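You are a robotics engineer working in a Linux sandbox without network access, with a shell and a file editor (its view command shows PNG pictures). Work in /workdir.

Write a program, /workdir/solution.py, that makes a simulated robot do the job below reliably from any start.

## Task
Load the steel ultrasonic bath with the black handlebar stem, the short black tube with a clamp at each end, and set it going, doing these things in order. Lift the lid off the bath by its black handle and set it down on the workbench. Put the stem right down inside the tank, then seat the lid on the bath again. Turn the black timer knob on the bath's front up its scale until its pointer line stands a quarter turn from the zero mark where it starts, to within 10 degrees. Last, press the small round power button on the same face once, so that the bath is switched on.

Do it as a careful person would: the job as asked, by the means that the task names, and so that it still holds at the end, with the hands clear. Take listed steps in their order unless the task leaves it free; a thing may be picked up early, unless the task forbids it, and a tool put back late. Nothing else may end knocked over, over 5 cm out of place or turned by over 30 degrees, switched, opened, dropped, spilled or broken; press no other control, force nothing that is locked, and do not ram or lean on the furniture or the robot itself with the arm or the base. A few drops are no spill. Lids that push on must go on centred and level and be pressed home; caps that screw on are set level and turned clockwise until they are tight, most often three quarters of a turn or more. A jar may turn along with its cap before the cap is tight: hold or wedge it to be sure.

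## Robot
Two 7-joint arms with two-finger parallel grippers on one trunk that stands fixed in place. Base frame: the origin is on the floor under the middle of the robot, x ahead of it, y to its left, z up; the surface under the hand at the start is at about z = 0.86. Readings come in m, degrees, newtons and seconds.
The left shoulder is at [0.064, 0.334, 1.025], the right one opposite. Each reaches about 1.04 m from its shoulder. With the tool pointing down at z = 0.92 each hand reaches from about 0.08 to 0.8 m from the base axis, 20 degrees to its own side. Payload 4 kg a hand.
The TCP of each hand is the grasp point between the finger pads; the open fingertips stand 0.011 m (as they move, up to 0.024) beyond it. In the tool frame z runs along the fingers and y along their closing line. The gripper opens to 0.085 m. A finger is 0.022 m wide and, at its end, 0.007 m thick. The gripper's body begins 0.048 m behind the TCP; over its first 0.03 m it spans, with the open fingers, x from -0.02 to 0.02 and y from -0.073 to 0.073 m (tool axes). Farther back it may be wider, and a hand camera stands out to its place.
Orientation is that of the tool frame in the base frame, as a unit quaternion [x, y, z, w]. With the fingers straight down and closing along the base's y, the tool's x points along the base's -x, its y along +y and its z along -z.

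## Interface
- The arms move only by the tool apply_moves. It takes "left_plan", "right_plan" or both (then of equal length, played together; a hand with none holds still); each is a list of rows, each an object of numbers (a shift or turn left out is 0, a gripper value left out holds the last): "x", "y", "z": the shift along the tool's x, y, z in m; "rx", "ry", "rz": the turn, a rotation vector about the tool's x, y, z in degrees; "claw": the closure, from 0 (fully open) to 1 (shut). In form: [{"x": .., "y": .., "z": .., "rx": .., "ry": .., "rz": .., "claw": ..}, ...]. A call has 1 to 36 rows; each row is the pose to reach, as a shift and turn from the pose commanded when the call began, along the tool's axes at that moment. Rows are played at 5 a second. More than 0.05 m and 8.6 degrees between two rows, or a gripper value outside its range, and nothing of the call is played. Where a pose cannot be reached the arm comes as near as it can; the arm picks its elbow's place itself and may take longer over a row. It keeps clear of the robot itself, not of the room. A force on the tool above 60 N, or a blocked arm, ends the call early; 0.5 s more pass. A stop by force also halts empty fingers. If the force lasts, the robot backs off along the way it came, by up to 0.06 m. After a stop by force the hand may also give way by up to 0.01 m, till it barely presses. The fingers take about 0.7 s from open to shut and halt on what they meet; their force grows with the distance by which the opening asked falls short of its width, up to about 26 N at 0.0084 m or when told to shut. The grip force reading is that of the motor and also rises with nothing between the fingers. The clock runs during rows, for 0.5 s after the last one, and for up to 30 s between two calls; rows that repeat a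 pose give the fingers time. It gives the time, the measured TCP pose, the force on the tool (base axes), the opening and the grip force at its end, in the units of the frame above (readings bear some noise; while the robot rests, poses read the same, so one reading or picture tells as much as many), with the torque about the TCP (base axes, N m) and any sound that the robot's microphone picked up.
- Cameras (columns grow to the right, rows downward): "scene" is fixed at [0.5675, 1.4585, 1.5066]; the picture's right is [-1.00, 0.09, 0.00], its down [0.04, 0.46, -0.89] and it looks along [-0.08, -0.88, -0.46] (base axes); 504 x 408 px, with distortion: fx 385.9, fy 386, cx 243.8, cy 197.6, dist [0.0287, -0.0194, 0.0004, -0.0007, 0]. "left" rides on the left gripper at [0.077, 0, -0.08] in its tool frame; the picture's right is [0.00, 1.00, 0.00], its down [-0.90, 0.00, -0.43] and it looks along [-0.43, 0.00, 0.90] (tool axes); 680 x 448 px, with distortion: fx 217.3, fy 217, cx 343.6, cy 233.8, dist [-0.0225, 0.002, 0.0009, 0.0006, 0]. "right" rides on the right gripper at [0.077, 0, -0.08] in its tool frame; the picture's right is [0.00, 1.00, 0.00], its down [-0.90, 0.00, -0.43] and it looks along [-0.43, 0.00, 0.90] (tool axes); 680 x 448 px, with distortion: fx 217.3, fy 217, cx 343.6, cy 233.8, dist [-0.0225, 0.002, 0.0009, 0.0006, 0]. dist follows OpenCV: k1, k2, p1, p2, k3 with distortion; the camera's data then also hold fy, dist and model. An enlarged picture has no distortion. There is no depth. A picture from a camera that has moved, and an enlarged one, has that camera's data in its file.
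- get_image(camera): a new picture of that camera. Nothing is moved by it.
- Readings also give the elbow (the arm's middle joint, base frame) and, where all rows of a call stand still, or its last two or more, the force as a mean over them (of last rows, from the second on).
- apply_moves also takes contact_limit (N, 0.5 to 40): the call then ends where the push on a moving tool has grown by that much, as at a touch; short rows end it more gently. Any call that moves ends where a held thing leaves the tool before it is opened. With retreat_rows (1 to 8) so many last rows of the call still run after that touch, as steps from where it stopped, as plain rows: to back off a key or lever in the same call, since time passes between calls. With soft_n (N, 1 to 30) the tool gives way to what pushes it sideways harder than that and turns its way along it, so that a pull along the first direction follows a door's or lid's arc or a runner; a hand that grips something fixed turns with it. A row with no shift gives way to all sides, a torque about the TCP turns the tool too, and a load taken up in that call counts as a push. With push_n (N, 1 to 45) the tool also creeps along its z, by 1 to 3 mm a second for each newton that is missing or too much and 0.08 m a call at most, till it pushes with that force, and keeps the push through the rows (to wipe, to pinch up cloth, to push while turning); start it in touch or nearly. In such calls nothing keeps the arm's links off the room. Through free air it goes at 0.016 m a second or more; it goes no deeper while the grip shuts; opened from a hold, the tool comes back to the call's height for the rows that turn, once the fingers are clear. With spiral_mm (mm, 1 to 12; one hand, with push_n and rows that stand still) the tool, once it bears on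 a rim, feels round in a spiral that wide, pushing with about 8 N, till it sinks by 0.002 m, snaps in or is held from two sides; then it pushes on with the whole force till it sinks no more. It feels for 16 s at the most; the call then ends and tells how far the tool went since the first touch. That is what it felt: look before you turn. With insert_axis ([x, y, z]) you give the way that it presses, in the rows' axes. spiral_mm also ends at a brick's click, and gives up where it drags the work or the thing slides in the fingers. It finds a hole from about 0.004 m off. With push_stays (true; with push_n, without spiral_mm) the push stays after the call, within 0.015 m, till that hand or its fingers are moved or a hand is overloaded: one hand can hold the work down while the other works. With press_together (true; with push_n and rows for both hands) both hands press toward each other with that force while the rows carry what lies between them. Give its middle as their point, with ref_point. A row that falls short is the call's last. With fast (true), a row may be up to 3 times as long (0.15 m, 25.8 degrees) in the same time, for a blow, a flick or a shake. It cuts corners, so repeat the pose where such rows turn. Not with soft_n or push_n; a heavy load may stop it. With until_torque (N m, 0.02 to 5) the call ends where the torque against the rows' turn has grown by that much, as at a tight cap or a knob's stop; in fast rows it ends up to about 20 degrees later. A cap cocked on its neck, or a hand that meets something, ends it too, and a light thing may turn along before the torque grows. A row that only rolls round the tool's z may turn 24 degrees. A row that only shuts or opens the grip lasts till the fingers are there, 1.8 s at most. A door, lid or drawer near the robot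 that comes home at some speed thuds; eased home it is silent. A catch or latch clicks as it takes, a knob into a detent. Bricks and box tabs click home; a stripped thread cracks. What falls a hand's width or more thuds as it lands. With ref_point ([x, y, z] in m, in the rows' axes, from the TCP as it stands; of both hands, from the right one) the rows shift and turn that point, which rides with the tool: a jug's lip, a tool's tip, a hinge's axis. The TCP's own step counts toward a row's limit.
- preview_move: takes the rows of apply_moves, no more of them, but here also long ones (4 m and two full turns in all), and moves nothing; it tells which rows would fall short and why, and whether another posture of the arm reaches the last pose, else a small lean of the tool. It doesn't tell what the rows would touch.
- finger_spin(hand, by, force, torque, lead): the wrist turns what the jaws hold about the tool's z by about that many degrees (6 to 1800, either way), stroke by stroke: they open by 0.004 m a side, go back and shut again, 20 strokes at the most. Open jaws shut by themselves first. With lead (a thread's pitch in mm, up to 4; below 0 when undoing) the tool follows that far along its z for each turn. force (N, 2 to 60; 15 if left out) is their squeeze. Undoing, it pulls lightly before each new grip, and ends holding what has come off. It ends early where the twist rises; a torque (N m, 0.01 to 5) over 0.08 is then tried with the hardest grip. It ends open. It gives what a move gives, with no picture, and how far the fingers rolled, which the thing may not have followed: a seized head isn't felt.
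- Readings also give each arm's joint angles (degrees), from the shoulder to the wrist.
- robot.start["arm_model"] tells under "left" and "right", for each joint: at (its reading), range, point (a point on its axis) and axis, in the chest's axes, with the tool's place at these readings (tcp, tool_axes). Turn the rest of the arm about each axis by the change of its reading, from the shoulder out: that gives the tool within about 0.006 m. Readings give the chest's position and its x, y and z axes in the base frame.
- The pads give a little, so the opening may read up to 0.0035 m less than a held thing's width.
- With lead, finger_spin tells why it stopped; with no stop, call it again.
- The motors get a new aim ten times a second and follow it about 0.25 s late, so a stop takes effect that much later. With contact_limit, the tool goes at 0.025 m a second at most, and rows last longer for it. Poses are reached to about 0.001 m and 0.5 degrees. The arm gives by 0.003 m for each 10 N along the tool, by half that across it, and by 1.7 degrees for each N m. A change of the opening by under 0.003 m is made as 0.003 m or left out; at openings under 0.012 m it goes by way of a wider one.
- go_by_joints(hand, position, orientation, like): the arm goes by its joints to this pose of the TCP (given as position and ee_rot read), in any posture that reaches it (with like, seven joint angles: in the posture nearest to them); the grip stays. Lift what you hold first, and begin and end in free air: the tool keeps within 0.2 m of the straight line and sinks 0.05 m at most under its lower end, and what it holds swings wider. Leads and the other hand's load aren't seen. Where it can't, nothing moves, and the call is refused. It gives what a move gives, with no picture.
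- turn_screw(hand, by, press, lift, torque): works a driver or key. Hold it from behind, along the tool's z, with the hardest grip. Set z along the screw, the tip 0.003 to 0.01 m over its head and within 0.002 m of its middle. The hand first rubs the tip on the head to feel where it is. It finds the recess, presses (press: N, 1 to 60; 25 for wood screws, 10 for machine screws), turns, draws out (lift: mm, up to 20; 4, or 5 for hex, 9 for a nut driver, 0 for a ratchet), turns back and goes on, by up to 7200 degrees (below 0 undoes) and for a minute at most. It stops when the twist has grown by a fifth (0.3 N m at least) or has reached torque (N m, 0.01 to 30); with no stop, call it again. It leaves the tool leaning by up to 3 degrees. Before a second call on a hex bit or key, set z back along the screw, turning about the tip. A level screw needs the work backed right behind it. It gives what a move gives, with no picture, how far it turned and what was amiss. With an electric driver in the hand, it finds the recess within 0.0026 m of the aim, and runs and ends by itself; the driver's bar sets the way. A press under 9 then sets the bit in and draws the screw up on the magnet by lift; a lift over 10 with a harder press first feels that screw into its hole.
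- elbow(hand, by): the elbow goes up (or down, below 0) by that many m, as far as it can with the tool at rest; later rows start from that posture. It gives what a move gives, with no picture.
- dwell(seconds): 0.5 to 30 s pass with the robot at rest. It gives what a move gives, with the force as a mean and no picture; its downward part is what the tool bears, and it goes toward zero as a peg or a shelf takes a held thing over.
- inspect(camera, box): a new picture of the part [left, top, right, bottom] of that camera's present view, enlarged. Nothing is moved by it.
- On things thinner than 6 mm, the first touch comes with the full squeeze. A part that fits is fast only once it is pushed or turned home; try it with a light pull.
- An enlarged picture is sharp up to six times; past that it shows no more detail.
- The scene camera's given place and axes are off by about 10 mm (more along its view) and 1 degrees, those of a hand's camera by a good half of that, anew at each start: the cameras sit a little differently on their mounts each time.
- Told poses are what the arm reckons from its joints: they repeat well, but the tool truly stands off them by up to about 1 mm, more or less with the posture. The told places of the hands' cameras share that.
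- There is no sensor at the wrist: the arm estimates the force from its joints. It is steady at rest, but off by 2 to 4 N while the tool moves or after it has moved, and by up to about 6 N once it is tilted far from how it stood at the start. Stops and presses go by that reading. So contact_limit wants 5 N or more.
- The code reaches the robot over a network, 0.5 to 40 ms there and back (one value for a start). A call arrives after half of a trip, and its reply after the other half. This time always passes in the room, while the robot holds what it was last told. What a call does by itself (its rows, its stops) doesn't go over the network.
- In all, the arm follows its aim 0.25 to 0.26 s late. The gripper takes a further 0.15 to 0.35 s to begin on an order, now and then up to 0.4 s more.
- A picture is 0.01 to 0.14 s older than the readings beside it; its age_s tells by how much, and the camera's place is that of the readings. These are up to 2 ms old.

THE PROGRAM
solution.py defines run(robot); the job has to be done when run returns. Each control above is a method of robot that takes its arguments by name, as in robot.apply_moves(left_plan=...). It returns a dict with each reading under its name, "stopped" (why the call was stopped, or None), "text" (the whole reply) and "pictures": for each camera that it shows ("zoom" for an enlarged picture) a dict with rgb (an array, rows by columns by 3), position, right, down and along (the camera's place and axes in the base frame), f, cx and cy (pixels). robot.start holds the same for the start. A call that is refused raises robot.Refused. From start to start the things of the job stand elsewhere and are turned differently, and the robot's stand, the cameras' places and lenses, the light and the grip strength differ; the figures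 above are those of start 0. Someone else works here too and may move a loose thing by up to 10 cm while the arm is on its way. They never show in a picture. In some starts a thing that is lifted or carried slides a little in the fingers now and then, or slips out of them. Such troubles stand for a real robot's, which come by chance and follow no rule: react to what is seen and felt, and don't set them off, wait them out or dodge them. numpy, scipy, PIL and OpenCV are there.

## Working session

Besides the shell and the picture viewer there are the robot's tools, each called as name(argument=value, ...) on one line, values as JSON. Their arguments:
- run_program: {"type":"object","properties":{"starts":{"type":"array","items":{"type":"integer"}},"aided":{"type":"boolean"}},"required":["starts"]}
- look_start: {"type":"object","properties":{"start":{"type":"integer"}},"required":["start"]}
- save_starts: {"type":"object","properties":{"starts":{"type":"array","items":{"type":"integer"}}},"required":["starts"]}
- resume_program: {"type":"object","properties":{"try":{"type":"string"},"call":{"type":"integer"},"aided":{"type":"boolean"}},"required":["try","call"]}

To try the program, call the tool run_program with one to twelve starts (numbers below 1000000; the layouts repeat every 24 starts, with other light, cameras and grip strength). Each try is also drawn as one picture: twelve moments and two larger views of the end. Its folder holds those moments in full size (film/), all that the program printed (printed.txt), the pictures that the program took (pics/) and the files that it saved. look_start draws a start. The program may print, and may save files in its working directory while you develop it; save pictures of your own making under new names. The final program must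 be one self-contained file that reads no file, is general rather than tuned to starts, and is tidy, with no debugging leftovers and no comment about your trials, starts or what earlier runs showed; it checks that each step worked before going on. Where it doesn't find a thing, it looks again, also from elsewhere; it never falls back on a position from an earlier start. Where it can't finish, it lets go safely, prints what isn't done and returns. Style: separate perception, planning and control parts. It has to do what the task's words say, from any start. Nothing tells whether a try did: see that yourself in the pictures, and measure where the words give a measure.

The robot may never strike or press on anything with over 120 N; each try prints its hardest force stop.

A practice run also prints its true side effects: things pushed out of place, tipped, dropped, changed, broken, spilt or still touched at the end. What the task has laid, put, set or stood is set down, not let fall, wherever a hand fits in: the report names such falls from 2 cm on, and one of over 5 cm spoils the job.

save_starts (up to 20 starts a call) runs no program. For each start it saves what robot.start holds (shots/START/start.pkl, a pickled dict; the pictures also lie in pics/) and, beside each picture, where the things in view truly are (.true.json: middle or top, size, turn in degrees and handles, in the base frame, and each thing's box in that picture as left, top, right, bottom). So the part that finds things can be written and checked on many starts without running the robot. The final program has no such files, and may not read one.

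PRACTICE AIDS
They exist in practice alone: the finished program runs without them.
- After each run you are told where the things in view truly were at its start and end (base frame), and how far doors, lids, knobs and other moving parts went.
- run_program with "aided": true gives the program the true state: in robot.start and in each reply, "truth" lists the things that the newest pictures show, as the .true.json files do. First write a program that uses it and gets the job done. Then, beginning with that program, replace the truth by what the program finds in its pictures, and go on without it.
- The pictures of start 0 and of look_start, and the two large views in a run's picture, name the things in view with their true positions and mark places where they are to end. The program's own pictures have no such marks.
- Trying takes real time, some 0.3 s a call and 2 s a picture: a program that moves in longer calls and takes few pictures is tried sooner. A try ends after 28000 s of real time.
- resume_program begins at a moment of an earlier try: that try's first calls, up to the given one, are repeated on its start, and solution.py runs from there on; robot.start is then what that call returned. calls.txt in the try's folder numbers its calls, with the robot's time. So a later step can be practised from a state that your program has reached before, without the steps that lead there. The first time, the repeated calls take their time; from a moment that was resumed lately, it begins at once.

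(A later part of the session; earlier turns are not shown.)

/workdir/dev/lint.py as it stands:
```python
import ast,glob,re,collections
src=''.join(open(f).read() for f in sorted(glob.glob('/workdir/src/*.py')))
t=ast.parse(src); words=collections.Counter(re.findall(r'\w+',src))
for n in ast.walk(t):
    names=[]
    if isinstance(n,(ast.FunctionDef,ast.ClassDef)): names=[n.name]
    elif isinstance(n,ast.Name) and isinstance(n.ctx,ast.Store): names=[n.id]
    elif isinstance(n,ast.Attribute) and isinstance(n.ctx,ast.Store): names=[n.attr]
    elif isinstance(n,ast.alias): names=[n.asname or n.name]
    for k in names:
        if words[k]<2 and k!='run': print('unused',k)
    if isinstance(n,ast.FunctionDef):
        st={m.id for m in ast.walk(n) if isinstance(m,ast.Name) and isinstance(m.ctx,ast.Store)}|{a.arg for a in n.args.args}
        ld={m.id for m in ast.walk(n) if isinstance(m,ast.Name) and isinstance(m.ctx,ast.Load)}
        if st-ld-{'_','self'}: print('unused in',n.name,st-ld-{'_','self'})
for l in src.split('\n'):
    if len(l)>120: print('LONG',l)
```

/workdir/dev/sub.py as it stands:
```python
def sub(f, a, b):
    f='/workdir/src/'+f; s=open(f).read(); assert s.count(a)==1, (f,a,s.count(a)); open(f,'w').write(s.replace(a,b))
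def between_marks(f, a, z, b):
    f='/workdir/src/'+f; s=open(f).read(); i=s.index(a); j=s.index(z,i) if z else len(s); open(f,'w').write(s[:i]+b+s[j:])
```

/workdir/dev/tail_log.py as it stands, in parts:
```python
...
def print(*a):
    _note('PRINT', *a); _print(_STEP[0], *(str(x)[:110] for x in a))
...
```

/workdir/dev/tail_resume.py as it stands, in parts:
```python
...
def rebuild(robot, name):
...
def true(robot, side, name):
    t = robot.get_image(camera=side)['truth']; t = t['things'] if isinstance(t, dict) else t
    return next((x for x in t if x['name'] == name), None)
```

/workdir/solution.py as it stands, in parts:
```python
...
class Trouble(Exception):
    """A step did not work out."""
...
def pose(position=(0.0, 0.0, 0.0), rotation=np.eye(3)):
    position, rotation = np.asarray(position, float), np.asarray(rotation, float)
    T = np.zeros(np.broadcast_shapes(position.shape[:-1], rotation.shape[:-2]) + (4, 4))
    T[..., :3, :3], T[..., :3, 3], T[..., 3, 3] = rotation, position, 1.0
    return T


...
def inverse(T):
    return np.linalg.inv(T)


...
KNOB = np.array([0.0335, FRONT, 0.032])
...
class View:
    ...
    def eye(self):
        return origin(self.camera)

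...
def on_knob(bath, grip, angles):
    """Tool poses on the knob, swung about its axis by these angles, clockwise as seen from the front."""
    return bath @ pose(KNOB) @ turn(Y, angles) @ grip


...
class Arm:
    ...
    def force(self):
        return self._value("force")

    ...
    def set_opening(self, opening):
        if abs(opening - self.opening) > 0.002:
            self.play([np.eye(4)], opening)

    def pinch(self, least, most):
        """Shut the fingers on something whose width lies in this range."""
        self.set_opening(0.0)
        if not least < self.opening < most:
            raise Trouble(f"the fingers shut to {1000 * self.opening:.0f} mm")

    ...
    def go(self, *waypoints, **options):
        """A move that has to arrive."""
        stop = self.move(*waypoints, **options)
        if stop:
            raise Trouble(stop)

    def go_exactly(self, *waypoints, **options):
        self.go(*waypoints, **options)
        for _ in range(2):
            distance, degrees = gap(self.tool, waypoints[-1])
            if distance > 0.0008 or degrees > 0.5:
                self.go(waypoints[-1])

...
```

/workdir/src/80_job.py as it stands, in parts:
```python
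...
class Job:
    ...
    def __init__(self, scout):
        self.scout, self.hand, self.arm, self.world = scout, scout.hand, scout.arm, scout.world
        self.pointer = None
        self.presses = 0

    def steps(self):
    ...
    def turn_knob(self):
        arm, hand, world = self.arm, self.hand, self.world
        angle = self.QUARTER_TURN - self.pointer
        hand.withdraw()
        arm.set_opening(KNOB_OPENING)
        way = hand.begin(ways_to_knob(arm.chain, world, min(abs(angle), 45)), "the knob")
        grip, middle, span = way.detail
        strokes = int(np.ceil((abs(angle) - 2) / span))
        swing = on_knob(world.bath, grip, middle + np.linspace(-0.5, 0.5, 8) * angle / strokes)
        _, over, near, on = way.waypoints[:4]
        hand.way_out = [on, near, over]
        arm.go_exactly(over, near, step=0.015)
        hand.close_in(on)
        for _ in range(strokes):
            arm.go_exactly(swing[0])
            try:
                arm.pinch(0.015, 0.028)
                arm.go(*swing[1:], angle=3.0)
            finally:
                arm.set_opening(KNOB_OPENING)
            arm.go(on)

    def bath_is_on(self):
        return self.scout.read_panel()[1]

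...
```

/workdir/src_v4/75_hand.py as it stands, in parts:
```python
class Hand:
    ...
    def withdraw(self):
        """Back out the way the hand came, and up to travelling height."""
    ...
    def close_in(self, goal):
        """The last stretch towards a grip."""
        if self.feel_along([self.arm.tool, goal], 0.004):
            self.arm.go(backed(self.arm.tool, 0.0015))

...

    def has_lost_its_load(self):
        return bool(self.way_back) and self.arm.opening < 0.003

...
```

resume_program(try="033_start91", call=139, aided=true)

```text
start 91: the program ran to its end; ended at 315 s after 53 calls; force stops 0; side effects: bath timer is still touched; picture: runs/034_start91/film.png
truly, at the start (base frame, m): bath lid middle [0.667, -0.297, 1.056], turned -92.0 degrees; plywood workbench top [0.65, 0.45, 0.86], turned -90.0 degrees; handlebar stem middle [0.319, -0.028, 0.881], turned -110.0 degrees; ultrasonic bath middle [0.668, -0.297, 0.95], turned -92.0 degrees; ultrasonic bath timer knob middle [0.571, -0.327, 0.892], turned to 0.0 degrees (shut 0.0, open 270.0); ultrasonic bath power button middle [0.574, -0.388, 0.886], slid to -0.0 (shut 0.0, open 0.002); thickness gauge plunger middle [0.4, -0.22, 1.01], slid to -0.0 (shut 0.0, open 0.03); thickness gauge power button middle [0.38, -0.242, 0.955], slid to -0.0 (shut 0.0, open 0.003); feeler arm middle [0.551, -0.48, 1.025], turned to 105.0 degrees (shut -3.0, open 105.0); run-out handwheel middle [0.367, -0.484, 0.895], turned to 60.0 degrees (shut 0.0, open 360.0); run-out zero button middle [0.52, -0.588, 0.96], slid to -0.0 (shut 0.0, open 0.003)
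truly, at the end (base frame, m): bath lid middle [0.667, -0.297, 1.056], turned -92.0 degrees; plywood workbench top [0.65, 0.45, 0.86], turned -90.0 degrees; handlebar stem middle [0.668, -0.284, 0.941], turned -79.0 degrees; ultrasonic bath middle [0.669, -0.296, 0.95], turned -92.0 degrees; ultrasonic bath timer knob middle [0.571, -0.326, 0.892], turned to 15.3 degrees (shut 0.0, open 270.0); ultrasonic bath power button middle [0.574, -0.387, 0.886], slid to -0.0 (shut 0.0, open 0.002); thickness gauge power button middle [0.38, -0.242, 0.955], slid to -0.0 (shut 0.0, open 0.003); feeler arm middle [0.551, -0.48, 1.025], turned to 105.0 degrees (shut -3.0, open 105.0); thickness gauge plunger middle [0.4, -0.22, 1.01], slid to -0.0 (shut 0.0, open 0.03); run-out handwheel middle [0.367, -0.484, 0.895], turned to 60.0 degrees (shut 0.0, open 360.0); run-out zero button middle [0.52, -0.588, 0.96], slid to -0.0 (shut 0.0, open 0.003); greasy sprocket middle [0.68, -0.57, 0.861], turned -90.0 degrees; glazed brake pad middle [0.4, 0.52, 0.862], turned -90.0 degrees; ultrasonic bath cord middle [0.925, -0.292, 0.928]; worn out brake pad middle [0.4, 0.45, 0.862], turned -90.0 degrees; nail brush middle [0.3, 0.35, 0.877], turned 0.0 degrees
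truly, parts that move: ultrasonic bath timer knob turns from 0 (shut) to 270 (open) degrees: 0 at the start, 0 to 17.9 on the way, 15.3 at the end; ultrasonic bath power button slides from 0 (shut) to 2 (open) mm: -0 at the start, -0 to -0 on the way, -0 at the end; thickness gauge plunger slides from 0 (shut) to 30 (open) mm: -0 at the start, -0 to -0 on the way, -0 at the end; thickness gauge power button slides from 0 (shut) to 3 (open) mm: -0 at the start, -0 to -0 on the way, -0 at the end; feeler arm turns from -3 (shut) to 105 (open) degrees: 105 at the start, 105 to 105 on the way, 105 at the end; run-out handwheel turns from 0 (shut) to 360 (open) degrees: 60 at the start, 60 to 60 on the way, 60 at the end; run-out zero button slides from 0 (shut) to 3 (open) mm: -0 at the start, -0 to -0 on the way, -0 at the end; shock pump handle slides from 0 (shut) to 90 (open) mm: 0 at the start, 0 to 0 on the way, 0 at the end
{'name': 'ultrasonic bath timer knob', 'centre': [0.571, -0.327, 0.892], 'handles': [[0.569, -0.327, 0.892]], 'moves': 'turns', 'axis': [1.0, -0.04, 0.0], 'pivot': [0.579, -0.327, 0.892], 'now': 0.0, 'shut_open': [0.0, 270.0]}
4 None open 0.0848 knob {} [-12.7 -66.2 298.1] [ 0.1  0.9 -0.3] None
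1 0.036 open 0.0360 knob {} [-12.6 -66.2 297.9] [ 0.1  0.8 -0.2] None
19 None open 0.0360 knob {} [  1.1 -35.9  37.1] [ 0.8  0.6 -0.4] None
7 None open 0.0360 knob {} [  0.8 -27.8  11.9] [1.2 0.2 1.1] None
1 None open 0.0360 knob {} [ -0.8 -27.4  12.3] [ 0.5 -0.3  0.2] None
1 0.0 open 0.0228 knob {} [  2.5 -27.7  12.1] [-0.3 -3.   0.3] None
7 None open 0.0228 knob {} [  3.6 -27.9  11.8] [-0.6 -6.6 -0.3] None
1 0.036 open 0.0364 knob {} [  3.6 -27.9  11.9] [-0.6  0.5 -0.2] None
1 None open 0.0369 knob {} [ -4.1 -27.7  12. ] [ 0.9 -2.7  1. ] None
1 None open 0.0364 knob {} [ -0.9 -27.9  12.1] [0.3 0.4 0.4] click
1 0.0 open 0.0228 knob {} [  1.9 -28.4  12.1] [ 0.  -3.1  0.5] None
7 None open 0.0228 knob {} [  3.8 -28.1  12.2] [-1.9 -5.9  0.6] None
1 0.036 open 0.0364 knob {} [  3.8 -28.2  12.2] [0.1 1.3 0. ] None
1 None open 0.0369 knob {} [ -4.1 -26.6  10.9] [-0.7 -1.   0.3] None
1 None open 0.0364 knob {} [ -2.2 -28.8  12.1] [-0.1  0.4  0.1] click
1 None open 0.0364 knob {} [ -0.3 -27.5  12.4] [-0.2  0.7  0.2] None
1 0.0 open 0.0228 knob {} [  1.8 -27.7  12.1] [-0.1 -1.5 -1.9] None
7 None open 0.0228 knob {} [  3.6 -28.1  12. ] [-0.7 -3.2 -0.1] None
1 0.036 open 0.0364 knob {} [  3.5 -28.   12.2] [ 0.4  1.8 -0.1] None
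1 None open 0.0364 knob {} [ -3.2 -27.1  11.4] [ 1.  -0.2  0.4] None
1 None open 0.0364 knob {} [  0.2 -28.   11.9] [ 0.5 -0.1 -1.5] None
1 0.0 open 0.0228 knob {} [  1.8 -28.4  11.9] [-0.3 -0.7 -0.3] None
7 None open 0.0228 knob {} [  3.6 -28.6  12. ] [-2.3 -3.6 -0.2] None
1 0.036 open 0.0364 knob {} [  3.6 -28.6  12. ] [ 0.8  1.4 -0.6] None
1 None open 0.0364 knob {} [ -3.6 -27.1  11.4] [ 1.  -0.5 -1.5] None
```

```bash
cd /workdir/dev && python - <<'E'
from sub import *
between_marks('80_job.py','''        swing = on_knob(world.bath, grip, middle + np.linspace''','''    def bath_is_on''','''        swing = on_knob(world.bath, grip, middle + np.linspace(-0.5, 0.5, 16) * angle / strokes)
        way_in = np.array(way.waypoints[1:4])
        over, near, on = self.knob_offset @ way_in
        hand.way_out = [on, near, over]
        arm.go_exactly(over, near, step=0.015)
        hand.close_in(on)
        for _ in range(strokes):
            self.knob_offset = hand.twist(self.knob_offset @ swing, (0.015, 0.028)) @ self.knob_offset
            hand.way_out = self.knob_offset @ way_in[::-1]
            arm.go_exactly(hand.way_out[0])

''')
sub('80_job.py','''        self.pointer = None
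''','''        self.pointer = None
        self.knob_offset = np.eye(4)  # from where the knob was seen to where it was felt
''')
sub('75_hand.py','''    def has_lost_its_load(self):''','''    def twist(self, swing, widths):
        """Pinch a knob, swing it round and let it go. Gives the shift by which it drew the fingers to its middle."""
        loose = self.arm.opening
        self.arm.go_exactly(swing[0])
        aim = self.arm.tool
        try:
            self.arm.pinch(*widths)
            drawn = pose((inverse(aim) @ self.arm.tool)[1, 3] * aim[:3, 1])
            stop = self.arm.play(inverse(aim) @ drawn @ swing)
        finally:
            self.arm.set_opening(loose)
        if stop:
            raise Trouble(stop)
        return drawn

    def has_lost_its_load(self):''')
E
cd .. && cat src/*.py dev/tail_resume.py > solution.py && cat >> solution.py <<'E'
def run(robot):
    job, d = rebuild(robot, '033_start91'); arm, world = job.arm, job.world
    world.lid = world.seat
    play = arm.play
    def spy(steps, opening=None, **k):
        r = play(steps, opening, **k); t = true(robot, arm.side, 'ultrasonic bath timer knob')
        T = inverse(world.bath @ pose(KNOB)) @ arm.tool
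        print(len(steps), opening, t and t['now'], np.round(1000 * T[0, 3], 1), arm.force[1], end=' | ')
        return r
    arm.play = spy
    job.pointer = 45.0
    g = globals(); f = g['ways_to_knob']
    g['ways_to_knob'] = lambda c, w, s: f(c, w, 10)
    job.turn_knob(); job.hand.withdraw()
E
```

```text
(no output)
```

resume_program(try="033_start91", call=139, aided=true)

```text
start 91: the program ran to its end; ended at 334 s after 72 calls; force stops 0; side effects: none; picture: runs/035_start91/film.png
truly, at the start (base frame, m): bath lid middle [0.667, -0.297, 1.056], turned -92.0 degrees; plywood workbench top [0.65, 0.45, 0.86], turned -90.0 degrees; handlebar stem middle [0.319, -0.028, 0.881], turned -110.0 degrees; ultrasonic bath middle [0.668, -0.297, 0.95], turned -92.0 degrees; ultrasonic bath timer knob middle [0.571, -0.327, 0.892], turned to 0.0 degrees (shut 0.0, open 270.0); ultrasonic bath power button middle [0.574, -0.388, 0.886], slid to -0.0 (shut 0.0, open 0.002); thickness gauge plunger middle [0.4, -0.22, 1.01], slid to -0.0 (shut 0.0, open 0.03); thickness gauge power button middle [0.38, -0.242, 0.955], slid to -0.0 (shut 0.0, open 0.003); feeler arm middle [0.551, -0.48, 1.025], turned to 105.0 degrees (shut -3.0, open 105.0); run-out handwheel middle [0.367, -0.484, 0.895], turned to 60.0 degrees (shut 0.0, open 360.0); run-out zero button middle [0.52, -0.588, 0.96], slid to -0.0 (shut 0.0, open 0.003)
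truly, at the end (base frame, m): bath lid middle [0.667, -0.298, 1.056], turned -92.0 degrees; plywood workbench top [0.65, 0.45, 0.86], turned -90.0 degrees; ultrasonic bath middle [0.668, -0.297, 0.95], turned -92.0 degrees; ultrasonic bath timer knob middle [0.571, -0.327, 0.892], turned to 47.2 degrees (shut 0.0, open 270.0); ultrasonic bath power button middle [0.574, -0.388, 0.886], slid to -0.0 (shut 0.0, open 0.002); feeler arm middle [0.551, -0.48, 1.025], turned to 105.0 degrees (shut -3.0, open 105.0); thickness gauge plunger middle [0.4, -0.22, 1.01], slid to -0.0 (shut 0.0, open 0.03); thickness gauge power button middle [0.38, -0.242, 0.955], slid to -0.0 (shut 0.0, open 0.003); run-out zero button middle [0.52, -0.588, 0.96], slid to -0.0 (shut 0.0, open 0.003); glazed brake pad middle [0.4, 0.52, 0.862], turned -90.0 degrees; run-out handwheel middle [0.367, -0.484, 0.895], turned to 60.0 degrees (shut 0.0, open 360.0); worn out brake pad middle [0.4, 0.45, 0.862], turned -90.0 degrees; nail brush middle [0.3, 0.35, 0.877], turned 0.0 degrees; greasy sprocket middle [0.68, -0.57, 0.861], turned -90.0 degrees
truly, parts that move: ultrasonic bath timer knob turns from 0 (shut) to 270 (open) degrees: 0 at the start, 0 to 47.3 on the way, 47.2 at the end; ultrasonic bath power button slides from 0 (shut) to 2 (open) mm: -0 at the start, -0 to -0 on the way, -0 at the end; thickness gauge plunger slides from 0 (shut) to 30 (open) mm: -0 at the start, -0 to -0 on the way, -0 at the end; thickness gauge power button slides from 0 (shut) to 3 (open) mm: -0 at the start, -0 to -0 on the way, -0 at the end; feeler arm turns from -3 (shut) to 105 (open) degrees: 105 at the start, 105 to 105 on the way, 105 at the end; run-out handwheel turns from 0 (shut) to 360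 (open) degrees: 60 at the start, 60 to 60 on the way, 60 at the end; run-out zero button slides from 0 (shut) to 3 (open) mm: -0 at the start, -0 to -0 on the way, -0 at the end
4 None 0.0 -12.6 0.7 | 1 0.036 0.0 -12.5 0.8 | 19 None 0.0 1.5 1.4 | 7 None 0.0 0.3 0.5 | 1 None 0.0 -0.3 0.2 | 1 0.0 1.4 2.6 -2.6 | 16 None 10.1 4.3 0.3 | 1 0.036 10.6 4.4 0.8 | 1 None 10.6 3.8 -0.2 | 1 None 10.6 2.7 0.6 | 1 0.0 10.7 2.7 0.0 | 16 None 19.7 4.4 -2.7 | 1 0.0369 19.5 3.3 -0.1 | 1 None 19.5 4.1 -0.2 | 1 None 19.5 2.9 0.6 | 1 None 19.5 2.3 -0.5 | 1 0.0 19.5 2.6 0.4 | 16 None 28.7 4.6 4.4 | 1 0.0372 28.8 5.2 0.9 | 1 None 28.8 3.5 0.9 | 1 None 28.8 3.5 0.0 | 1 None 28.8 2.5 0.8 | 1 None 28.8 2.6 0.0 | 1 0.0 28.8 2.6 1.1 | 16 None 38.0 4.4 -0.8 | 1 0.0376 38.4 4.6 0.9 | 1 None 38.4 4.1 0.2 | 1 None 38.4 2.5 -0.8 | 1 0.0 38.5 2.7 -0.7 | 16 None 47.3 4.3 0.1 | 1 0.0376 47.2 4.3 -0.2 | 1 None 47.2 4.4 -0.3 | 1 None 47.2 4.0 0.6 | 6 None 47.2 5.0 0.5 | 7 None 47.2 4.0 0.7 |
```

```bash
cd /workdir && cat src/*.py dev/tail_log.py > solution.py && cd dev && python lint.py; cd /workdir && wc -l src/*.py && python -c "import ast;ast.parse(open('solution.py').read())" && ls runs | tail -5
```

```text
  147 src/10_base.py
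  148 src/20_shapes.py
  108 src/30_view.py
   56 src/35_calib.py
  177 src/40_match.py
  204 src/50_things.py
   89 src/55_room.py
  101 src/60_kin.py
  374 src/65_plan.py
  135 src/70_arm.py
  134 src/75_hand.py
  171 src/78_scout.py
  184 src/80_job.py
 2028 total
033_start56
033_start62
033_start91
034_start91
035_start91
```

```bash
cd /workdir && cat src/80_job.py
```

```text
# =============================================================================
# The job
# =============================================================================

class Job:
    """The steps of the job: for each a look that tells whether it is done, and an act that does it."""

    TRIES, MOST_PRESSES = 10, 3
    QUARTER_TURN = 90.0

    def __init__(self, scout):
        self.scout, self.hand, self.arm, self.world = scout, scout.hand, scout.arm, scout.world
        self.pointer = None
        self.knob_offset = np.eye(4)  # from where the knob was seen to where it was felt
        self.presses = 0

    def steps(self):
        return ((self.lid_is_off, self.take_off_lid), (self.stem_is_in, self.load_stem),
                (self.lid_is_seated, self.seat_lid), (self.timer_is_set, self.turn_knob),
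                (self.bath_is_on, self.press_button))

    def achieve(self, is_done, act):
        """Look and act by turns till the look shows that the step is done. Tells whether it came to that."""
        map_in_doubt = False
        for tries_left in range(self.TRIES, -1, -1):
            try:
                if map_in_doubt:
                    self.scout.survey_again()
                    map_in_doubt = False
                if is_done():
                    return True
                if tries_left:
                    act()
            except Trouble as trouble:
                print(f"Trouble: {trouble}.")
                map_in_doubt = map_in_doubt or isinstance(trouble, MapTrouble)
                self.get_clear()
        return False

    def get_clear(self):
        for _ in range(3):
            try:
                return self.hand.recover()
            except Trouble as trouble:
                print(f"Trouble in getting clear: {trouble}.")
        return self.hand.give_up()

    # ------------------------------------------------------------------------- the lid

    def lid_is_off(self):
        return self.scout.find_lid()[2, 3] < self.world.bench + 0.01

    def take_off_lid(self):
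        self.carry_lid(parking_places(self.world))

    def nearest_seat(self):
        seat = self.world.seat
        return seat @ turn(Z, 180 * round(wrap(yaw_of(self.world.lid) - yaw_of(seat)) / 180))

    def lid_is_seated(self):
        return displacement(self.scout.find_lid(), self.nearest_seat(), rectangle(LID_HALF, 0.0)) < 0.006

    def seat_lid(self):
        if self.world.lid[2, 3] > self.world.bench + 0.01:
            self.scout.survey_again()
        self.carry_lid([self.nearest_seat()])

    def carry_lid(self, targets):
        arm, hand, world = self.arm, self.hand, self.world
        hand.withdraw()
        arm.set_opening(HANDLE_OPENING)
        way = hand.begin(ways_for_lid(arm.chain, world, world.lid, targets), "carry the lid")
        arm.go(way.waypoints[1])
        self.scout.watch_lid()
        _, near, on, lifted, over, close, down, _ = lid_waypoints(arm.chain, world, world.lid, *way.detail)
        hand.take(near, on, (0.004, 0.012))
        hand.carry(raised(arm.tool, 0.012), lifted, step=0.01)
        hand.carry(over, raised(down, min(0.06, over[2, 3] - down[2, 3])), step=0.02, angle=4.0)
        target = way.detail[1]
        try:
            hand.feel_along([arm.tool, close], 0.0, step=0.005)
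            arm.go_exactly(close)
            hand.set_down([down], LID_SLIDE, step=0.0015, limit=6)
        except Trouble:
            world.blocked.append(origin(target))
            raise
        world.lid = target

    # ------------------------------------------------------------------------- the stem

    def stem_is_in(self):
        return lies_in_tank(self.scout.find_stem(), self.world.bath)

    def load_stem(self):
        arm, hand, world = self.arm, self.hand, self.world
        way = hand.begin(ways_for_stem(arm.chain, world, arm.joints), "carry the stem")
        grip, opening, across, descent = way.detail
        self.pick_up_stem(grip, opening, *way.waypoints[1:3])
        hand.carry(*across)
        self.scout.check_open_bath(arm.look())
        tools = world.bath @ descent @ grip
        hand.way_out = tools[::-1]
        hand.lower(tools, 0.025)
        hand.let_go()
        world.stem = world.stem._replace(pose=raised(world.bath, TANK_FLOOR))

    def pick_up_stem(self, grip, opening, near, expected):
        self.arm.set_opening(opening)
        self.arm.go(near)
        self.scout.watch_stem()
        on, width = self.world.stem.pose @ grip, self.world.stem.shape.width_at(grip)
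        self.hand.take(pose(origin(near) - origin(expected)) @ on, on, (width - 0.005, width + 0.005))
        self.hand.carry(raised(on, STEM_LIFT), step=0.012)
        self.scout.check_held_stem(grip)

    # ------------------------------------------------------------------------- the knob and the button

    def timer_is_set(self):
        self.pointer, _ = self.scout.read_panel()
        return abs(self.pointer - self.QUARTER_TURN) < 5

    def turn_knob(self):
        arm, hand, world = self.arm, self.hand, self.world
        angle = self.QUARTER_TURN - self.pointer
        hand.withdraw()
        arm.set_opening(KNOB_OPENING)
        way = hand.begin(ways_to_knob(arm.chain, world, min(abs(angle), 45)), "the knob")
        grip, middle, span = way.detail
        strokes = int(np.ceil((abs(angle) - 2) / span))
        swing = on_knob(world.bath, grip, middle + np.linspace(-0.5, 0.5, 16) * angle / strokes)
        way_in = np.array(way.waypoints[1:4])
        over, near, on = self.knob_offset @ way_in
        hand.way_out = [on, near, over]
        arm.go_exactly(over, near, step=0.015)
        hand.close_in(on)
        for _ in range(strokes):
            self.knob_offset = hand.twist(self.knob_offset @ swing, (0.015, 0.028)) @ self.knob_offset
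            hand.way_out = self.knob_offset @ way_in[::-1]
            arm.go_exactly(hand.way_out[0])

    def bath_is_on(self):
        return self.scout.read_panel()[1]

    def press_button(self):
        """One press. After one that did not take, the next goes a little deeper and harder."""
        arm, hand, world = self.arm, self.hand, self.world
        if self.presses == self.MOST_PRESSES:
            raise Trouble("the button does not switch the bath on")
        hand.withdraw()
        arm.set_opening(0.0)
        way = hand.begin(ways_to_button(arm.chain, world), "the button")
        inward, more = world.bath[:3, 1], self.presses
        ready = pose(-0.007 * inward) @ way.waypoints[-1]
        hand.way_out = way.waypoints[:0:-1]
        arm.go_exactly(*way.waypoints[1:3], ready, step=0.015)
        depth = 0.016 + 0.002 * more
        depths = np.r_[np.linspace(0, depth, 17)[1:], depth - 0.005, depth - 0.01, depth - 0.015]
        self.presses += 1
        arm.play(inverse(arm.tool) @ pose(depths[:, None] * inward) @ ready, contact_limit=7 + 2 * more, retreat_rows=3)


STEP_NAMES = ("taking the lid off", "putting the stem into the tank", "seating the lid", "setting the timer",
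              "switching the bath on")


def begin_job(robot):
    arms = [Arm(robot, side) for side in ("left", "right")]
    for aside in (0.0, 0.07, -0.07):
        try:
            return Job(survey(arms, aside))
        except Trouble as trouble:
            print(f"Trouble: {trouble}.")
    return None


def run(robot):
    job, done = begin_job(robot), 0
    if job is not None:
        for is_done, act in job.steps():
            if not job.achieve(is_done, act):
                break
            done += 1
        job.get_clear()
    print(f"Not done: {', '.join(STEP_NAMES[done:])}." if STEP_NAMES[done:] else "The job is done.")
```

run_program(starts=[73,115,63,71,78,86])

```text
start 73: the program ran to its end; ended at 354 s after 207 calls; force stops 0; side effects: none; picture: runs/036_start73/film.png
truly, at the start (base frame, m): bath lid middle [0.866, -0.255, 1.056], turned -110.0 degrees; plywood workbench top [0.7, 0.4, 0.86], turned -90.0 degrees; handlebar stem middle [0.442, -0.08, 0.881], turned 26.0 degrees; ultrasonic bath middle [0.866, -0.255, 0.95], turned -110.0 degrees; ultrasonic bath timer knob middle [0.764, -0.254, 0.892], turned to 0.0 degrees (shut 0.0, open 270.0); ultrasonic bath power button middle [0.749, -0.313, 0.886], slid to -0.0 (shut 0.0, open 0.002); thickness gauge plunger middle [0.45, -0.27, 1.01], slid to -0.0 (shut 0.0, open 0.03); thickness gauge power button middle [0.43, -0.292, 0.955], slid to -0.0 (shut 0.0, open 0.003); nail brush middle [0.35, 0.3, 0.877], turned 0.0 degrees
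truly, at the end (base frame, m): bath lid middle [0.865, -0.255, 1.056], turned -109.0 degrees; plywood workbench top [0.7, 0.4, 0.86], turned -90.0 degrees; handlebar stem middle [0.864, -0.276, 0.941], turned 106.0 degrees; ultrasonic bath middle [0.866, -0.255, 0.95], turned -110.0 degrees; ultrasonic bath timer knob middle [0.764, -0.254, 0.892], turned to 89.5 degrees (shut 0.0, open 270.0); ultrasonic bath power button middle [0.749, -0.313, 0.886], slid to -0.0 (shut 0.0, open 0.002); feeler arm middle [0.601, -0.53, 1.025], turned to 105.0 degrees (shut -3.0, open 105.0); thickness gauge plunger middle [0.45, -0.27, 1.01], slid to -0.0 (shut 0.0, open 0.03); thickness gauge power button middle [0.43, -0.292, 0.955], slid to -0.0 (shut 0.0, open 0.003); glazed brake pad middle [0.45, 0.47, 0.862], turned -90.0 degrees; shock pump handle middle [1.05, -0.13, 1.102], slid to 0.0 (shut 0.0, open 0.09); worn out brake pad middle [0.45, 0.4, 0.862], turned -90.0 degrees; nail brush middle [0.35, 0.3, 0.877], turned 0.0 degrees; run-out zero button middle [0.57, -0.638, 0.96], slid to -0.0 (shut 0.0, open 0.003); wire brush middle [1.103, -0.468, 1.334], turned 0.0 degrees
truly, parts that move: ultrasonic bath timer knob turns from 0 (shut) to 270 (open) degrees: 0 at the start, 0 to 89.6 on the way, 89.5 at the end; ultrasonic bath power button slides from 0 (shut) to 2 (open) mm: -0 at the start, -0 to -0 on the way, -0 at the end; thickness gauge plunger slides from 0 (shut) to 30 (open) mm: -0 at the start, -0 to -0 on the way, -0 at the end; thickness gauge power button slides from 0 (shut) to 3 (open) mm: -0 at the start, -0 to -0 on the way, -0 at the end; feeler arm turns from -3 (shut) to 105 (open) degrees: 105 at the start, 105 to 105 on the way, 105 at the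 end; run-out handwheel turns from 0 (shut) to 360 (open) degrees: 60 at the start, 60 to 60 on the way, 60 at the end; run-out zero button slides from 0 (shut) to 3 (open) mm: -0 at the start, -0 to -0 on the way, -0 at the end; shock pump handle slides from 0 (shut) to 90 (open) mm: 0 at the start, 0 to 0 on the way, 0 at the end
load_stem Trouble: the stem has slid in the fingers.
bath_is_on The job is done.

start 115: the program ran to its end; ended at 398 s after 214 calls; force stops 0; side effects: none; picture: runs/036_start115/film.png
truly, at the start (base frame, m): bath lid middle [0.667, -0.297, 1.056], turned -92.0 degrees; plywood workbench top [0.65, 0.45, 0.86], turned -90.0 degrees; handlebar stem middle [0.319, -0.028, 0.881], turned -110.0 degrees; ultrasonic bath middle [0.668, -0.297, 0.95], turned -92.0 degrees; ultrasonic bath timer knob middle [0.571, -0.327, 0.892], turned to 0.0 degrees (shut 0.0, open 270.0); ultrasonic bath power button middle [0.574, -0.388, 0.886], slid to -0.0 (shut 0.0, open 0.002); thickness gauge plunger middle [0.4, -0.22, 1.01], slid to -0.0 (shut 0.0, open 0.03); thickness gauge power button middle [0.38, -0.242, 0.955], slid to -0.0 (shut 0.0, open 0.003); feeler arm middle [0.551, -0.48, 1.025], turned to 105.0 degrees (shut -3.0, open 105.0); run-out handwheel middle [0.367, -0.484, 0.895], turned to 60.0 degrees (shut 0.0, open 360.0); run-out zero button middle [0.52, -0.588, 0.96], slid to -0.0 (shut 0.0, open 0.003)
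truly, at the end (base frame, m): bath lid middle [0.669, -0.295, 1.056], turned -92.0 degrees; plywood workbench top [0.65, 0.45, 0.86], turned -90.0 degrees; handlebar stem middle [0.669, -0.299, 0.941], turned -92.0 degrees; ultrasonic bath middle [0.669, -0.297, 0.95], turned -92.0 degrees; ultrasonic bath timer knob middle [0.571, -0.327, 0.892], turned to 89.6 degrees (shut 0.0, open 270.0); ultrasonic bath power button middle [0.575, -0.388, 0.886], slid to -0.0 (shut 0.0, open 0.002); thickness gauge plunger middle [0.4, -0.22, 1.01], slid to -0.0 (shut 0.0, open 0.03); feeler arm middle [0.551, -0.48, 1.025], turned to 105.0 degrees (shut -3.0, open 105.0); thickness gauge power button middle [0.38, -0.242, 0.955], slid to -0.0 (shut 0.0, open 0.003); run-out zero button middle [0.52, -0.588, 0.96], slid to -0.0 (shut 0.0, open 0.003); glazed brake pad middle [0.4, 0.52, 0.862], turned -90.0 degrees; run-out handwheel middle [0.367, -0.484, 0.895], turned to 60.0 degrees (shut 0.0, open 360.0); worn out brake pad middle [0.4, 0.45, 0.862], turned -90.0 degrees; nail brush middle [0.3, 0.35, 0.877], turned 0.0 degrees
truly, parts that move: ultrasonic bath timer knob turns from 0 (shut) to 270 (open) degrees: 0 at the start, 0 to 89.6 on the way, 89.6 at the end; ultrasonic bath power button slides from 0 (shut) to 2 (open) mm: -0 at the start, -0 to -0 on the way, -0 at the end; thickness gauge plunger slides from 0 (shut) to 30 (open) mm: -0 at the start, -0 to -0 on the way, -0 at the end; thickness gauge power button slides from 0 (shut) to 3 (open) mm: -0 at the start, -0 to -0 on the way, -0 at the end; feeler arm turns from -3 (shut) to 105 (open) degrees: 105 at the start, 105 to 105 on the way, 105 at the end; run-out handwheel turns from 0 (shut) to 360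 (open) degrees: 60 at the start, 60 to 60 on the way, 60 at the end; run-out zero button slides from 0 (shut) to 3 (open) mm: -0 at the start, -0 to -0 on the way, -0 at the end; shock pump handle slides from 0 (shut) to 90 (open) mm: 0 at the start, 0 to 0 on the way, 0 at the end
bath_is_on The job is done.

start 63: the program ran to its end; ended at 489 s after 228 calls; force stops 0; side effects: none; picture: runs/036_start63/film.png
truly, at the start (base frame, m): bath lid middle [0.733, -0.337, 1.056], turned -108.0 degrees; plywood workbench top [0.65, 0.4, 0.86], turned -90.0 degrees; handlebar stem middle [0.365, -0.114, 0.881], turned -24.0 degrees; ultrasonic bath middle [0.733, -0.337, 0.95], turned -108.0 degrees; ultrasonic bath timer knob middle [0.631, -0.34, 0.892], turned to 0.0 degrees (shut 0.0, open 270.0); ultrasonic bath power button middle [0.619, -0.4, 0.886], slid to -0.0 (shut 0.0, open 0.002); thickness gauge plunger middle [0.4, -0.27, 1.01], slid to -0.0 (shut 0.0, open 0.03); thickness gauge power button middle [0.38, -0.292, 0.955], slid to -0.0 (shut 0.0, open 0.003); feeler arm middle [0.551, -0.53, 1.025], turned to 105.0 degrees (shut -3.0, open 105.0); nail brush middle [0.3, 0.3, 0.877], turned 0.0 degrees
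truly, at the end (base frame, m): bath lid middle [0.732, -0.336, 1.056], turned -107.0 degrees; plywood workbench top [0.65, 0.4, 0.86], turned -90.0 degrees; handlebar stem middle [0.735, -0.337, 0.941], turned -110.0 degrees; ultrasonic bath middle [0.733, -0.337, 0.95], turned -108.0 degrees; ultrasonic bath timer knob middle [0.631, -0.34, 0.892], turned to 90.1 degrees (shut 0.0, open 270.0); ultrasonic bath power button middle [0.619, -0.4, 0.886], slid to -0.0 (shut 0.0, open 0.002); feeler arm middle [0.551, -0.53, 1.025], turned to 105.0 degrees (shut -3.0, open 105.0); thickness gauge plunger middle [0.4, -0.27, 1.01], slid to -0.0 (shut 0.0, open 0.03); thickness gauge power button middle [0.38, -0.292, 0.955], slid to -0.0 (shut 0.0, open 0.003); run-out zero button middle [0.52, -0.638, 0.96], slid to -0.0 (shut 0.0, open 0.003); glazed brake pad middle [0.4, 0.47, 0.862], turned -90.0 degrees; run-out handwheel middle [0.367, -0.534, 0.895], turned to 60.0 degrees (shut 0.0, open 360.0); worn out brake pad middle [0.4, 0.4, 0.862], turned -90.0 degrees; nail brush middle [0.3, 0.3, 0.877], turned 0.0 degrees; greasy sprocket middle [0.68, -0.62, 0.861], turned -90.0 degrees; sponge middle [0.5, 0.7, 0.876]
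truly, parts that move: ultrasonic bath timer knob turns from 0 (shut) to 270 (open) degrees: 0 at the start, 0 to 90.1 on the way, 90.1 at the end; ultrasonic bath power button slides from 0 (shut) to 2 (open) mm: -0 at the start, -0 to -0 on the way, -0 at the end; thickness gauge plunger slides from 0 (shut) to 30 (open) mm: -0 at the start, -0 to -0 on the way, -0 at the end; thickness gauge power button slides from 0 (shut) to 3 (open) mm: -0 at the start, -0 to -0 on the way, -0 at the end; feeler arm turns from -3 (shut) to 105 (open) degrees: 105 at the start, 105 to 105 on the way, 105 at the end; run-out handwheel turns from 0 (shut) to 360 (open) degrees: 60 at the start, 60 to 60 on the way, 60 at the end; run-out zero button slides from 0 (shut) to 3 (open) mm: -0 at the start, -0 to -0 on the way, -0 at the end; shock pump handle slides from 0 (shut) to 90 (open) mm: 0 at the start, 0 to 0 on the way, 0 at the end
load_stem Trouble: the tank is not where it was.
bath_is_on The job is done.

start 71: the program ran to its end; ended at 505 s after 232 calls; force stops 0; side effects: none; picture: runs/036_start71/film.png
truly, at the start (base frame, m): bath lid middle [0.804, -0.289, 1.056], turned -116.0 degrees; plywood workbench top [0.7, 0.35, 0.86], turned -90.0 degrees; handlebar stem middle [0.393, -0.079, 0.881], turned -164.0 degrees; ultrasonic bath middle [0.804, -0.289, 0.95], turned -116.0 degrees; ultrasonic bath timer knob middle [0.702, -0.278, 0.892], turned to 0.0 degrees (shut 0.0, open 270.0); ultrasonic bath power button middle [0.681, -0.335, 0.886], slid to -0.0 (shut 0.0, open 0.002); thickness gauge plunger middle [0.45, -0.32, 1.01], slid to -0.0 (shut 0.0, open 0.03); thickness gauge power button middle [0.43, -0.342,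 0.955], slid to -0.0 (shut 0.0, open 0.003); nail brush middle [0.35, 0.25, 0.877], turned 0.0 degrees
truly, at the end (base frame, m): bath lid middle [0.804, -0.29, 1.056], turned -115.0 degrees; plywood workbench top [0.7, 0.35, 0.86], turned -90.0 degrees; handlebar stem middle [0.789, -0.33, 0.941], turned 102.0 degrees; ultrasonic bath middle [0.804, -0.289, 0.95], turned -116.0 degrees; ultrasonic bath timer knob middle [0.702, -0.278, 0.892], turned to 90.3 degrees (shut 0.0, open 270.0); ultrasonic bath power button middle [0.681, -0.335, 0.886], slid to -0.0 (shut 0.0, open 0.002); thickness gauge plunger middle [0.45, -0.32, 1.01], slid to -0.0 (shut 0.0, open 0.03); thickness gauge power button middle [0.43, -0.342, 0.955], slid to -0.0 (shut 0.0, open 0.003); shock pump handle middle [1.05, -0.18, 1.102], slid to 0.0 (shut 0.0, open 0.09); feeler arm middle [0.601, -0.58, 1.025], turned to 105.0 degrees (shut -3.0, open 105.0); glazed brake pad middle [0.45, 0.42, 0.862], turned -90.0 degrees; worn out brake pad middle [0.45, 0.35, 0.862], turned -90.0 degrees; nail brush middle [0.35, 0.25, 0.877], turned 0.0 degrees; spray bottle trigger middle [1.03, 0.009, 1.085], turned to -0.0 degrees (shut 0.0, open 20.0); sponge middle [0.55, 0.65, 0.876]
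truly, parts that move: ultrasonic bath timer knob turns from 0 (shut) to 270 (open) degrees: 0 at the start, 0 to 91.4 on the way, 90.3 at the end; ultrasonic bath power button slides from 0 (shut) to 2 (open) mm: -0 at the start, -0 to -0 on the way, -0 at the end; thickness gauge plunger slides from 0 (shut) to 30 (open) mm: -0 at the start, -0 to -0 on the way, -0 at the end; thickness gauge power button slides from 0 (shut) to 3 (open) mm: -0 at the start, -0 to -0 on the way, -0 at the end; feeler arm turns from -3 (shut) to 105 (open) degrees: 105 at the start, 105 to 105 on the way, 105 at the end; run-out handwheel turns from 0 (shut) to 360 (open) degrees: 60 at the start, 60 to 60 on the way, 60 at the end; run-out zero button slides from 0 (shut) to 3 (open) mm: -0 at the start, -0 to -0 on the way, -0 at the end; shock pump handle slides from 0 (shut) to 90 (open) mm: 0 at the start, 0 to 0 on the way, 0 at the end
load_stem Trouble: the tank is not where it was.
load_stem Trouble: the stem is no longer where it was.
bath_is_on The job is done.

start 78: the program ran to its end; ended at 366 s after 205 calls; force stops 0; side effects: none; picture: runs/036_start78/film.png
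truly, at the start (base frame, m): bath lid middle [0.74, 0.293, 1.056], turned -79.0 degrees; plywood workbench top [0.7, 0.95, 0.86], turned -90.0 degrees; handlebar stem middle [0.454, 0.48, 0.881], turned -14.0 degrees; ultrasonic bath middle [0.74, 0.293, 0.95], turned -80.0 degrees; ultrasonic bath timer knob middle [0.652, 0.242, 0.892], turned to 0.0 degrees (shut 0.0, open 270.0); ultrasonic bath power button middle [0.669, 0.183, 0.886], slid to -0.0 (shut 0.0, open 0.002); feeler arm middle [0.601, 0.02, 1.025], turned to 105.0 degrees (shut -3.0, open 105.0); thickness gauge plunger middle [0.45, 0.28, 1.01], slid to -0.0 (shut 0.0, open 0.03); run-out handwheel middle [0.418, 0.016, 0.895], turned to 60.0 degrees (shut 0.0, open 360.0); run-out zero button middle [0.57, -0.088, 0.96], slid to -0.0 (shut 0.0, open 0.003); thickness gauge power button middle [0.431, 0.258, 0.955], slid to -0.0 (shut 0.0, open 0.003)
truly, at the end (base frame, m): bath lid middle [0.74, 0.292, 1.056], turned -79.0 degrees; plywood workbench top [0.7, 0.95, 0.86], turned -90.0 degrees; ultrasonic bath middle [0.741, 0.293, 0.95], turned -80.0 degrees; ultrasonic bath timer knob middle [0.652, 0.242, 0.892], turned to 90.1 degrees (shut 0.0, open 270.0); ultrasonic bath power button middle [0.669, 0.184, 0.886], slid to -0.0 (shut 0.0, open 0.002); feeler arm middle [0.601, 0.02, 1.025], turned to 105.0 degrees (shut -3.0, open 105.0); thickness gauge plunger middle [0.45, 0.28, 1.01], slid to -0.0 (shut 0.0, open 0.03); run-out handwheel middle [0.418, 0.016, 0.895], turned to 60.0 degrees (shut 0.0, open 360.0); greasy sprocket middle [0.73, -0.07, 0.861], turned -90.0 degrees; ultrasonic bath cord middle [0.985, 0.264, 0.929]
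truly, parts that move: ultrasonic bath timer knob turns from 0 (shut) to 270 (open) degrees: 0 at the start, 0 to 90.1 on the way, 90.1 at the end; ultrasonic bath power button slides from 0 (shut) to 2 (open) mm: -0 at the start, -0 to -0 on the way, -0 at the end; feeler arm turns from -3 (shut) to 105 (open) degrees: 105 at the start, 105 to 105 on the way, 105 at the end; thickness gauge plunger slides from 0 (shut) to 30 (open) mm: -0 at the start, -0 to -0 on the way, -0 at the end; run-out handwheel turns from 0 (shut) to 360 (open) degrees: 60 at the start, 60 to 60 on the way, 60 at the end; run-out zero button slides from 0 (shut) to 3 (open) mm: -0 at the start, -0 to -0 on the way, -0 at the end; thickness gauge power button slides from 0 (shut) to 3 (open) mm: -0 at the start, -0 to -0 on the way, -0 at the end; rags drawer slides from 0 (shut) to 360 (open) mm: 0 at the start, 0 to 0 on the way, 0 at the end
bath_is_on The job is done.

start 86: the program ran to its end; ended at 339 s after 174 calls; force stops 0; side effects: none; picture: runs/036_start86/film.png
truly, at the start (base frame, m): bath lid middle [0.694, -0.481, 1.056], turned -129.0 degrees; plywood workbench top [0.65, 0.2, 0.86], turned -90.0 degrees; handlebar stem middle [0.271, -0.315, 0.881], turned -148.0 degrees; ultrasonic bath middle [0.694, -0.481, 0.95], turned -129.0 degrees; ultrasonic bath timer knob middle [0.597, -0.447, 0.892], turned to 0.0 degrees (shut 0.0, open 270.0); ultrasonic bath power button middle [0.564, -0.498, 0.886], slid to -0.0 (shut 0.0, open 0.002); thickness gauge plunger middle [0.4, -0.47, 1.01], slid to -0.0 (shut 0.0, open 0.03); thickness gauge power button middle [0.38, -0.492, 0.955], slid to -0.0 (shut 0.0, open 0.003); nail brush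 middle [0.3, 0.1, 0.877], turned 0.0 degrees; brake rotor middle [0.566, 0.025, 0.861], turned -90.0 degrees; worn out brake pad middle [0.4, 0.2, 0.862], turned -90.0 degrees
truly, at the end (base frame, m): bath lid middle [0.692, -0.481, 1.056], turned -128.0 degrees; plywood workbench top [0.65, 0.2, 0.86], turned -90.0 degrees; handlebar stem middle [0.698, -0.47, 0.941], turned -115.0 degrees; ultrasonic bath middle [0.694, -0.481, 0.95], turned -129.0 degrees; ultrasonic bath timer knob middle [0.597, -0.447, 0.892], turned to 90.0 degrees (shut 0.0, open 270.0); ultrasonic bath power button middle [0.564, -0.498, 0.886], slid to -0.0 (shut 0.0, open 0.002); thickness gauge plunger middle [0.4, -0.47, 1.01], slid to -0.0 (shut 0.0, open 0.03); thickness gauge power button middle [0.38, -0.492, 0.955], slid to -0.0 (shut 0.0, open 0.003); feeler arm middle [0.551, -0.73, 1.025], turned to 105.0 degrees (shut -3.0, open 105.0); sponge middle [0.5, 0.5, 0.876]; shock pump handle middle [1.0, -0.33, 1.102], slid to 0.0 (shut 0.0, open 0.09); glazed brake pad middle [0.4, 0.27, 0.862], turned -90.0 degrees
truly, parts that move: ultrasonic bath timer knob turns from 0 (shut) to 270 (open) degrees: 0 at the start, 0 to 90.2 on the way, 90 at the end; ultrasonic bath power button slides from 0 (shut) to 2 (open) mm: -0 at the start, -0 to -0 on the way, -0 at the end; thickness gauge plunger slides from 0 (shut) to 30 (open) mm: -0 at the start, -0 to -0 on the way, -0 at the end; thickness gauge power button slides from 0 (shut) to 3 (open) mm: -0 at the start, -0 to -0 on the way, -0 at the end; feeler arm turns from -3 (shut) to 105 (open) degrees: 105 at the start, 105 to 105 on the way, 105 at the end; run-out handwheel turns from 0 (shut) to 360 (open) degrees: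 60 at the start, 60 to 60 on the way, 60 at the end; run-out zero button slides from 0 (shut) to 3 (open) mm: -0 at the start, -0 to -0 on the way, -0 at the end; shock pump handle slides from 0 (shut) to 90 (open) mm: 0 at the start, 0 to 0 on the way, 0 at the end
bath_is_on The job is done.
```

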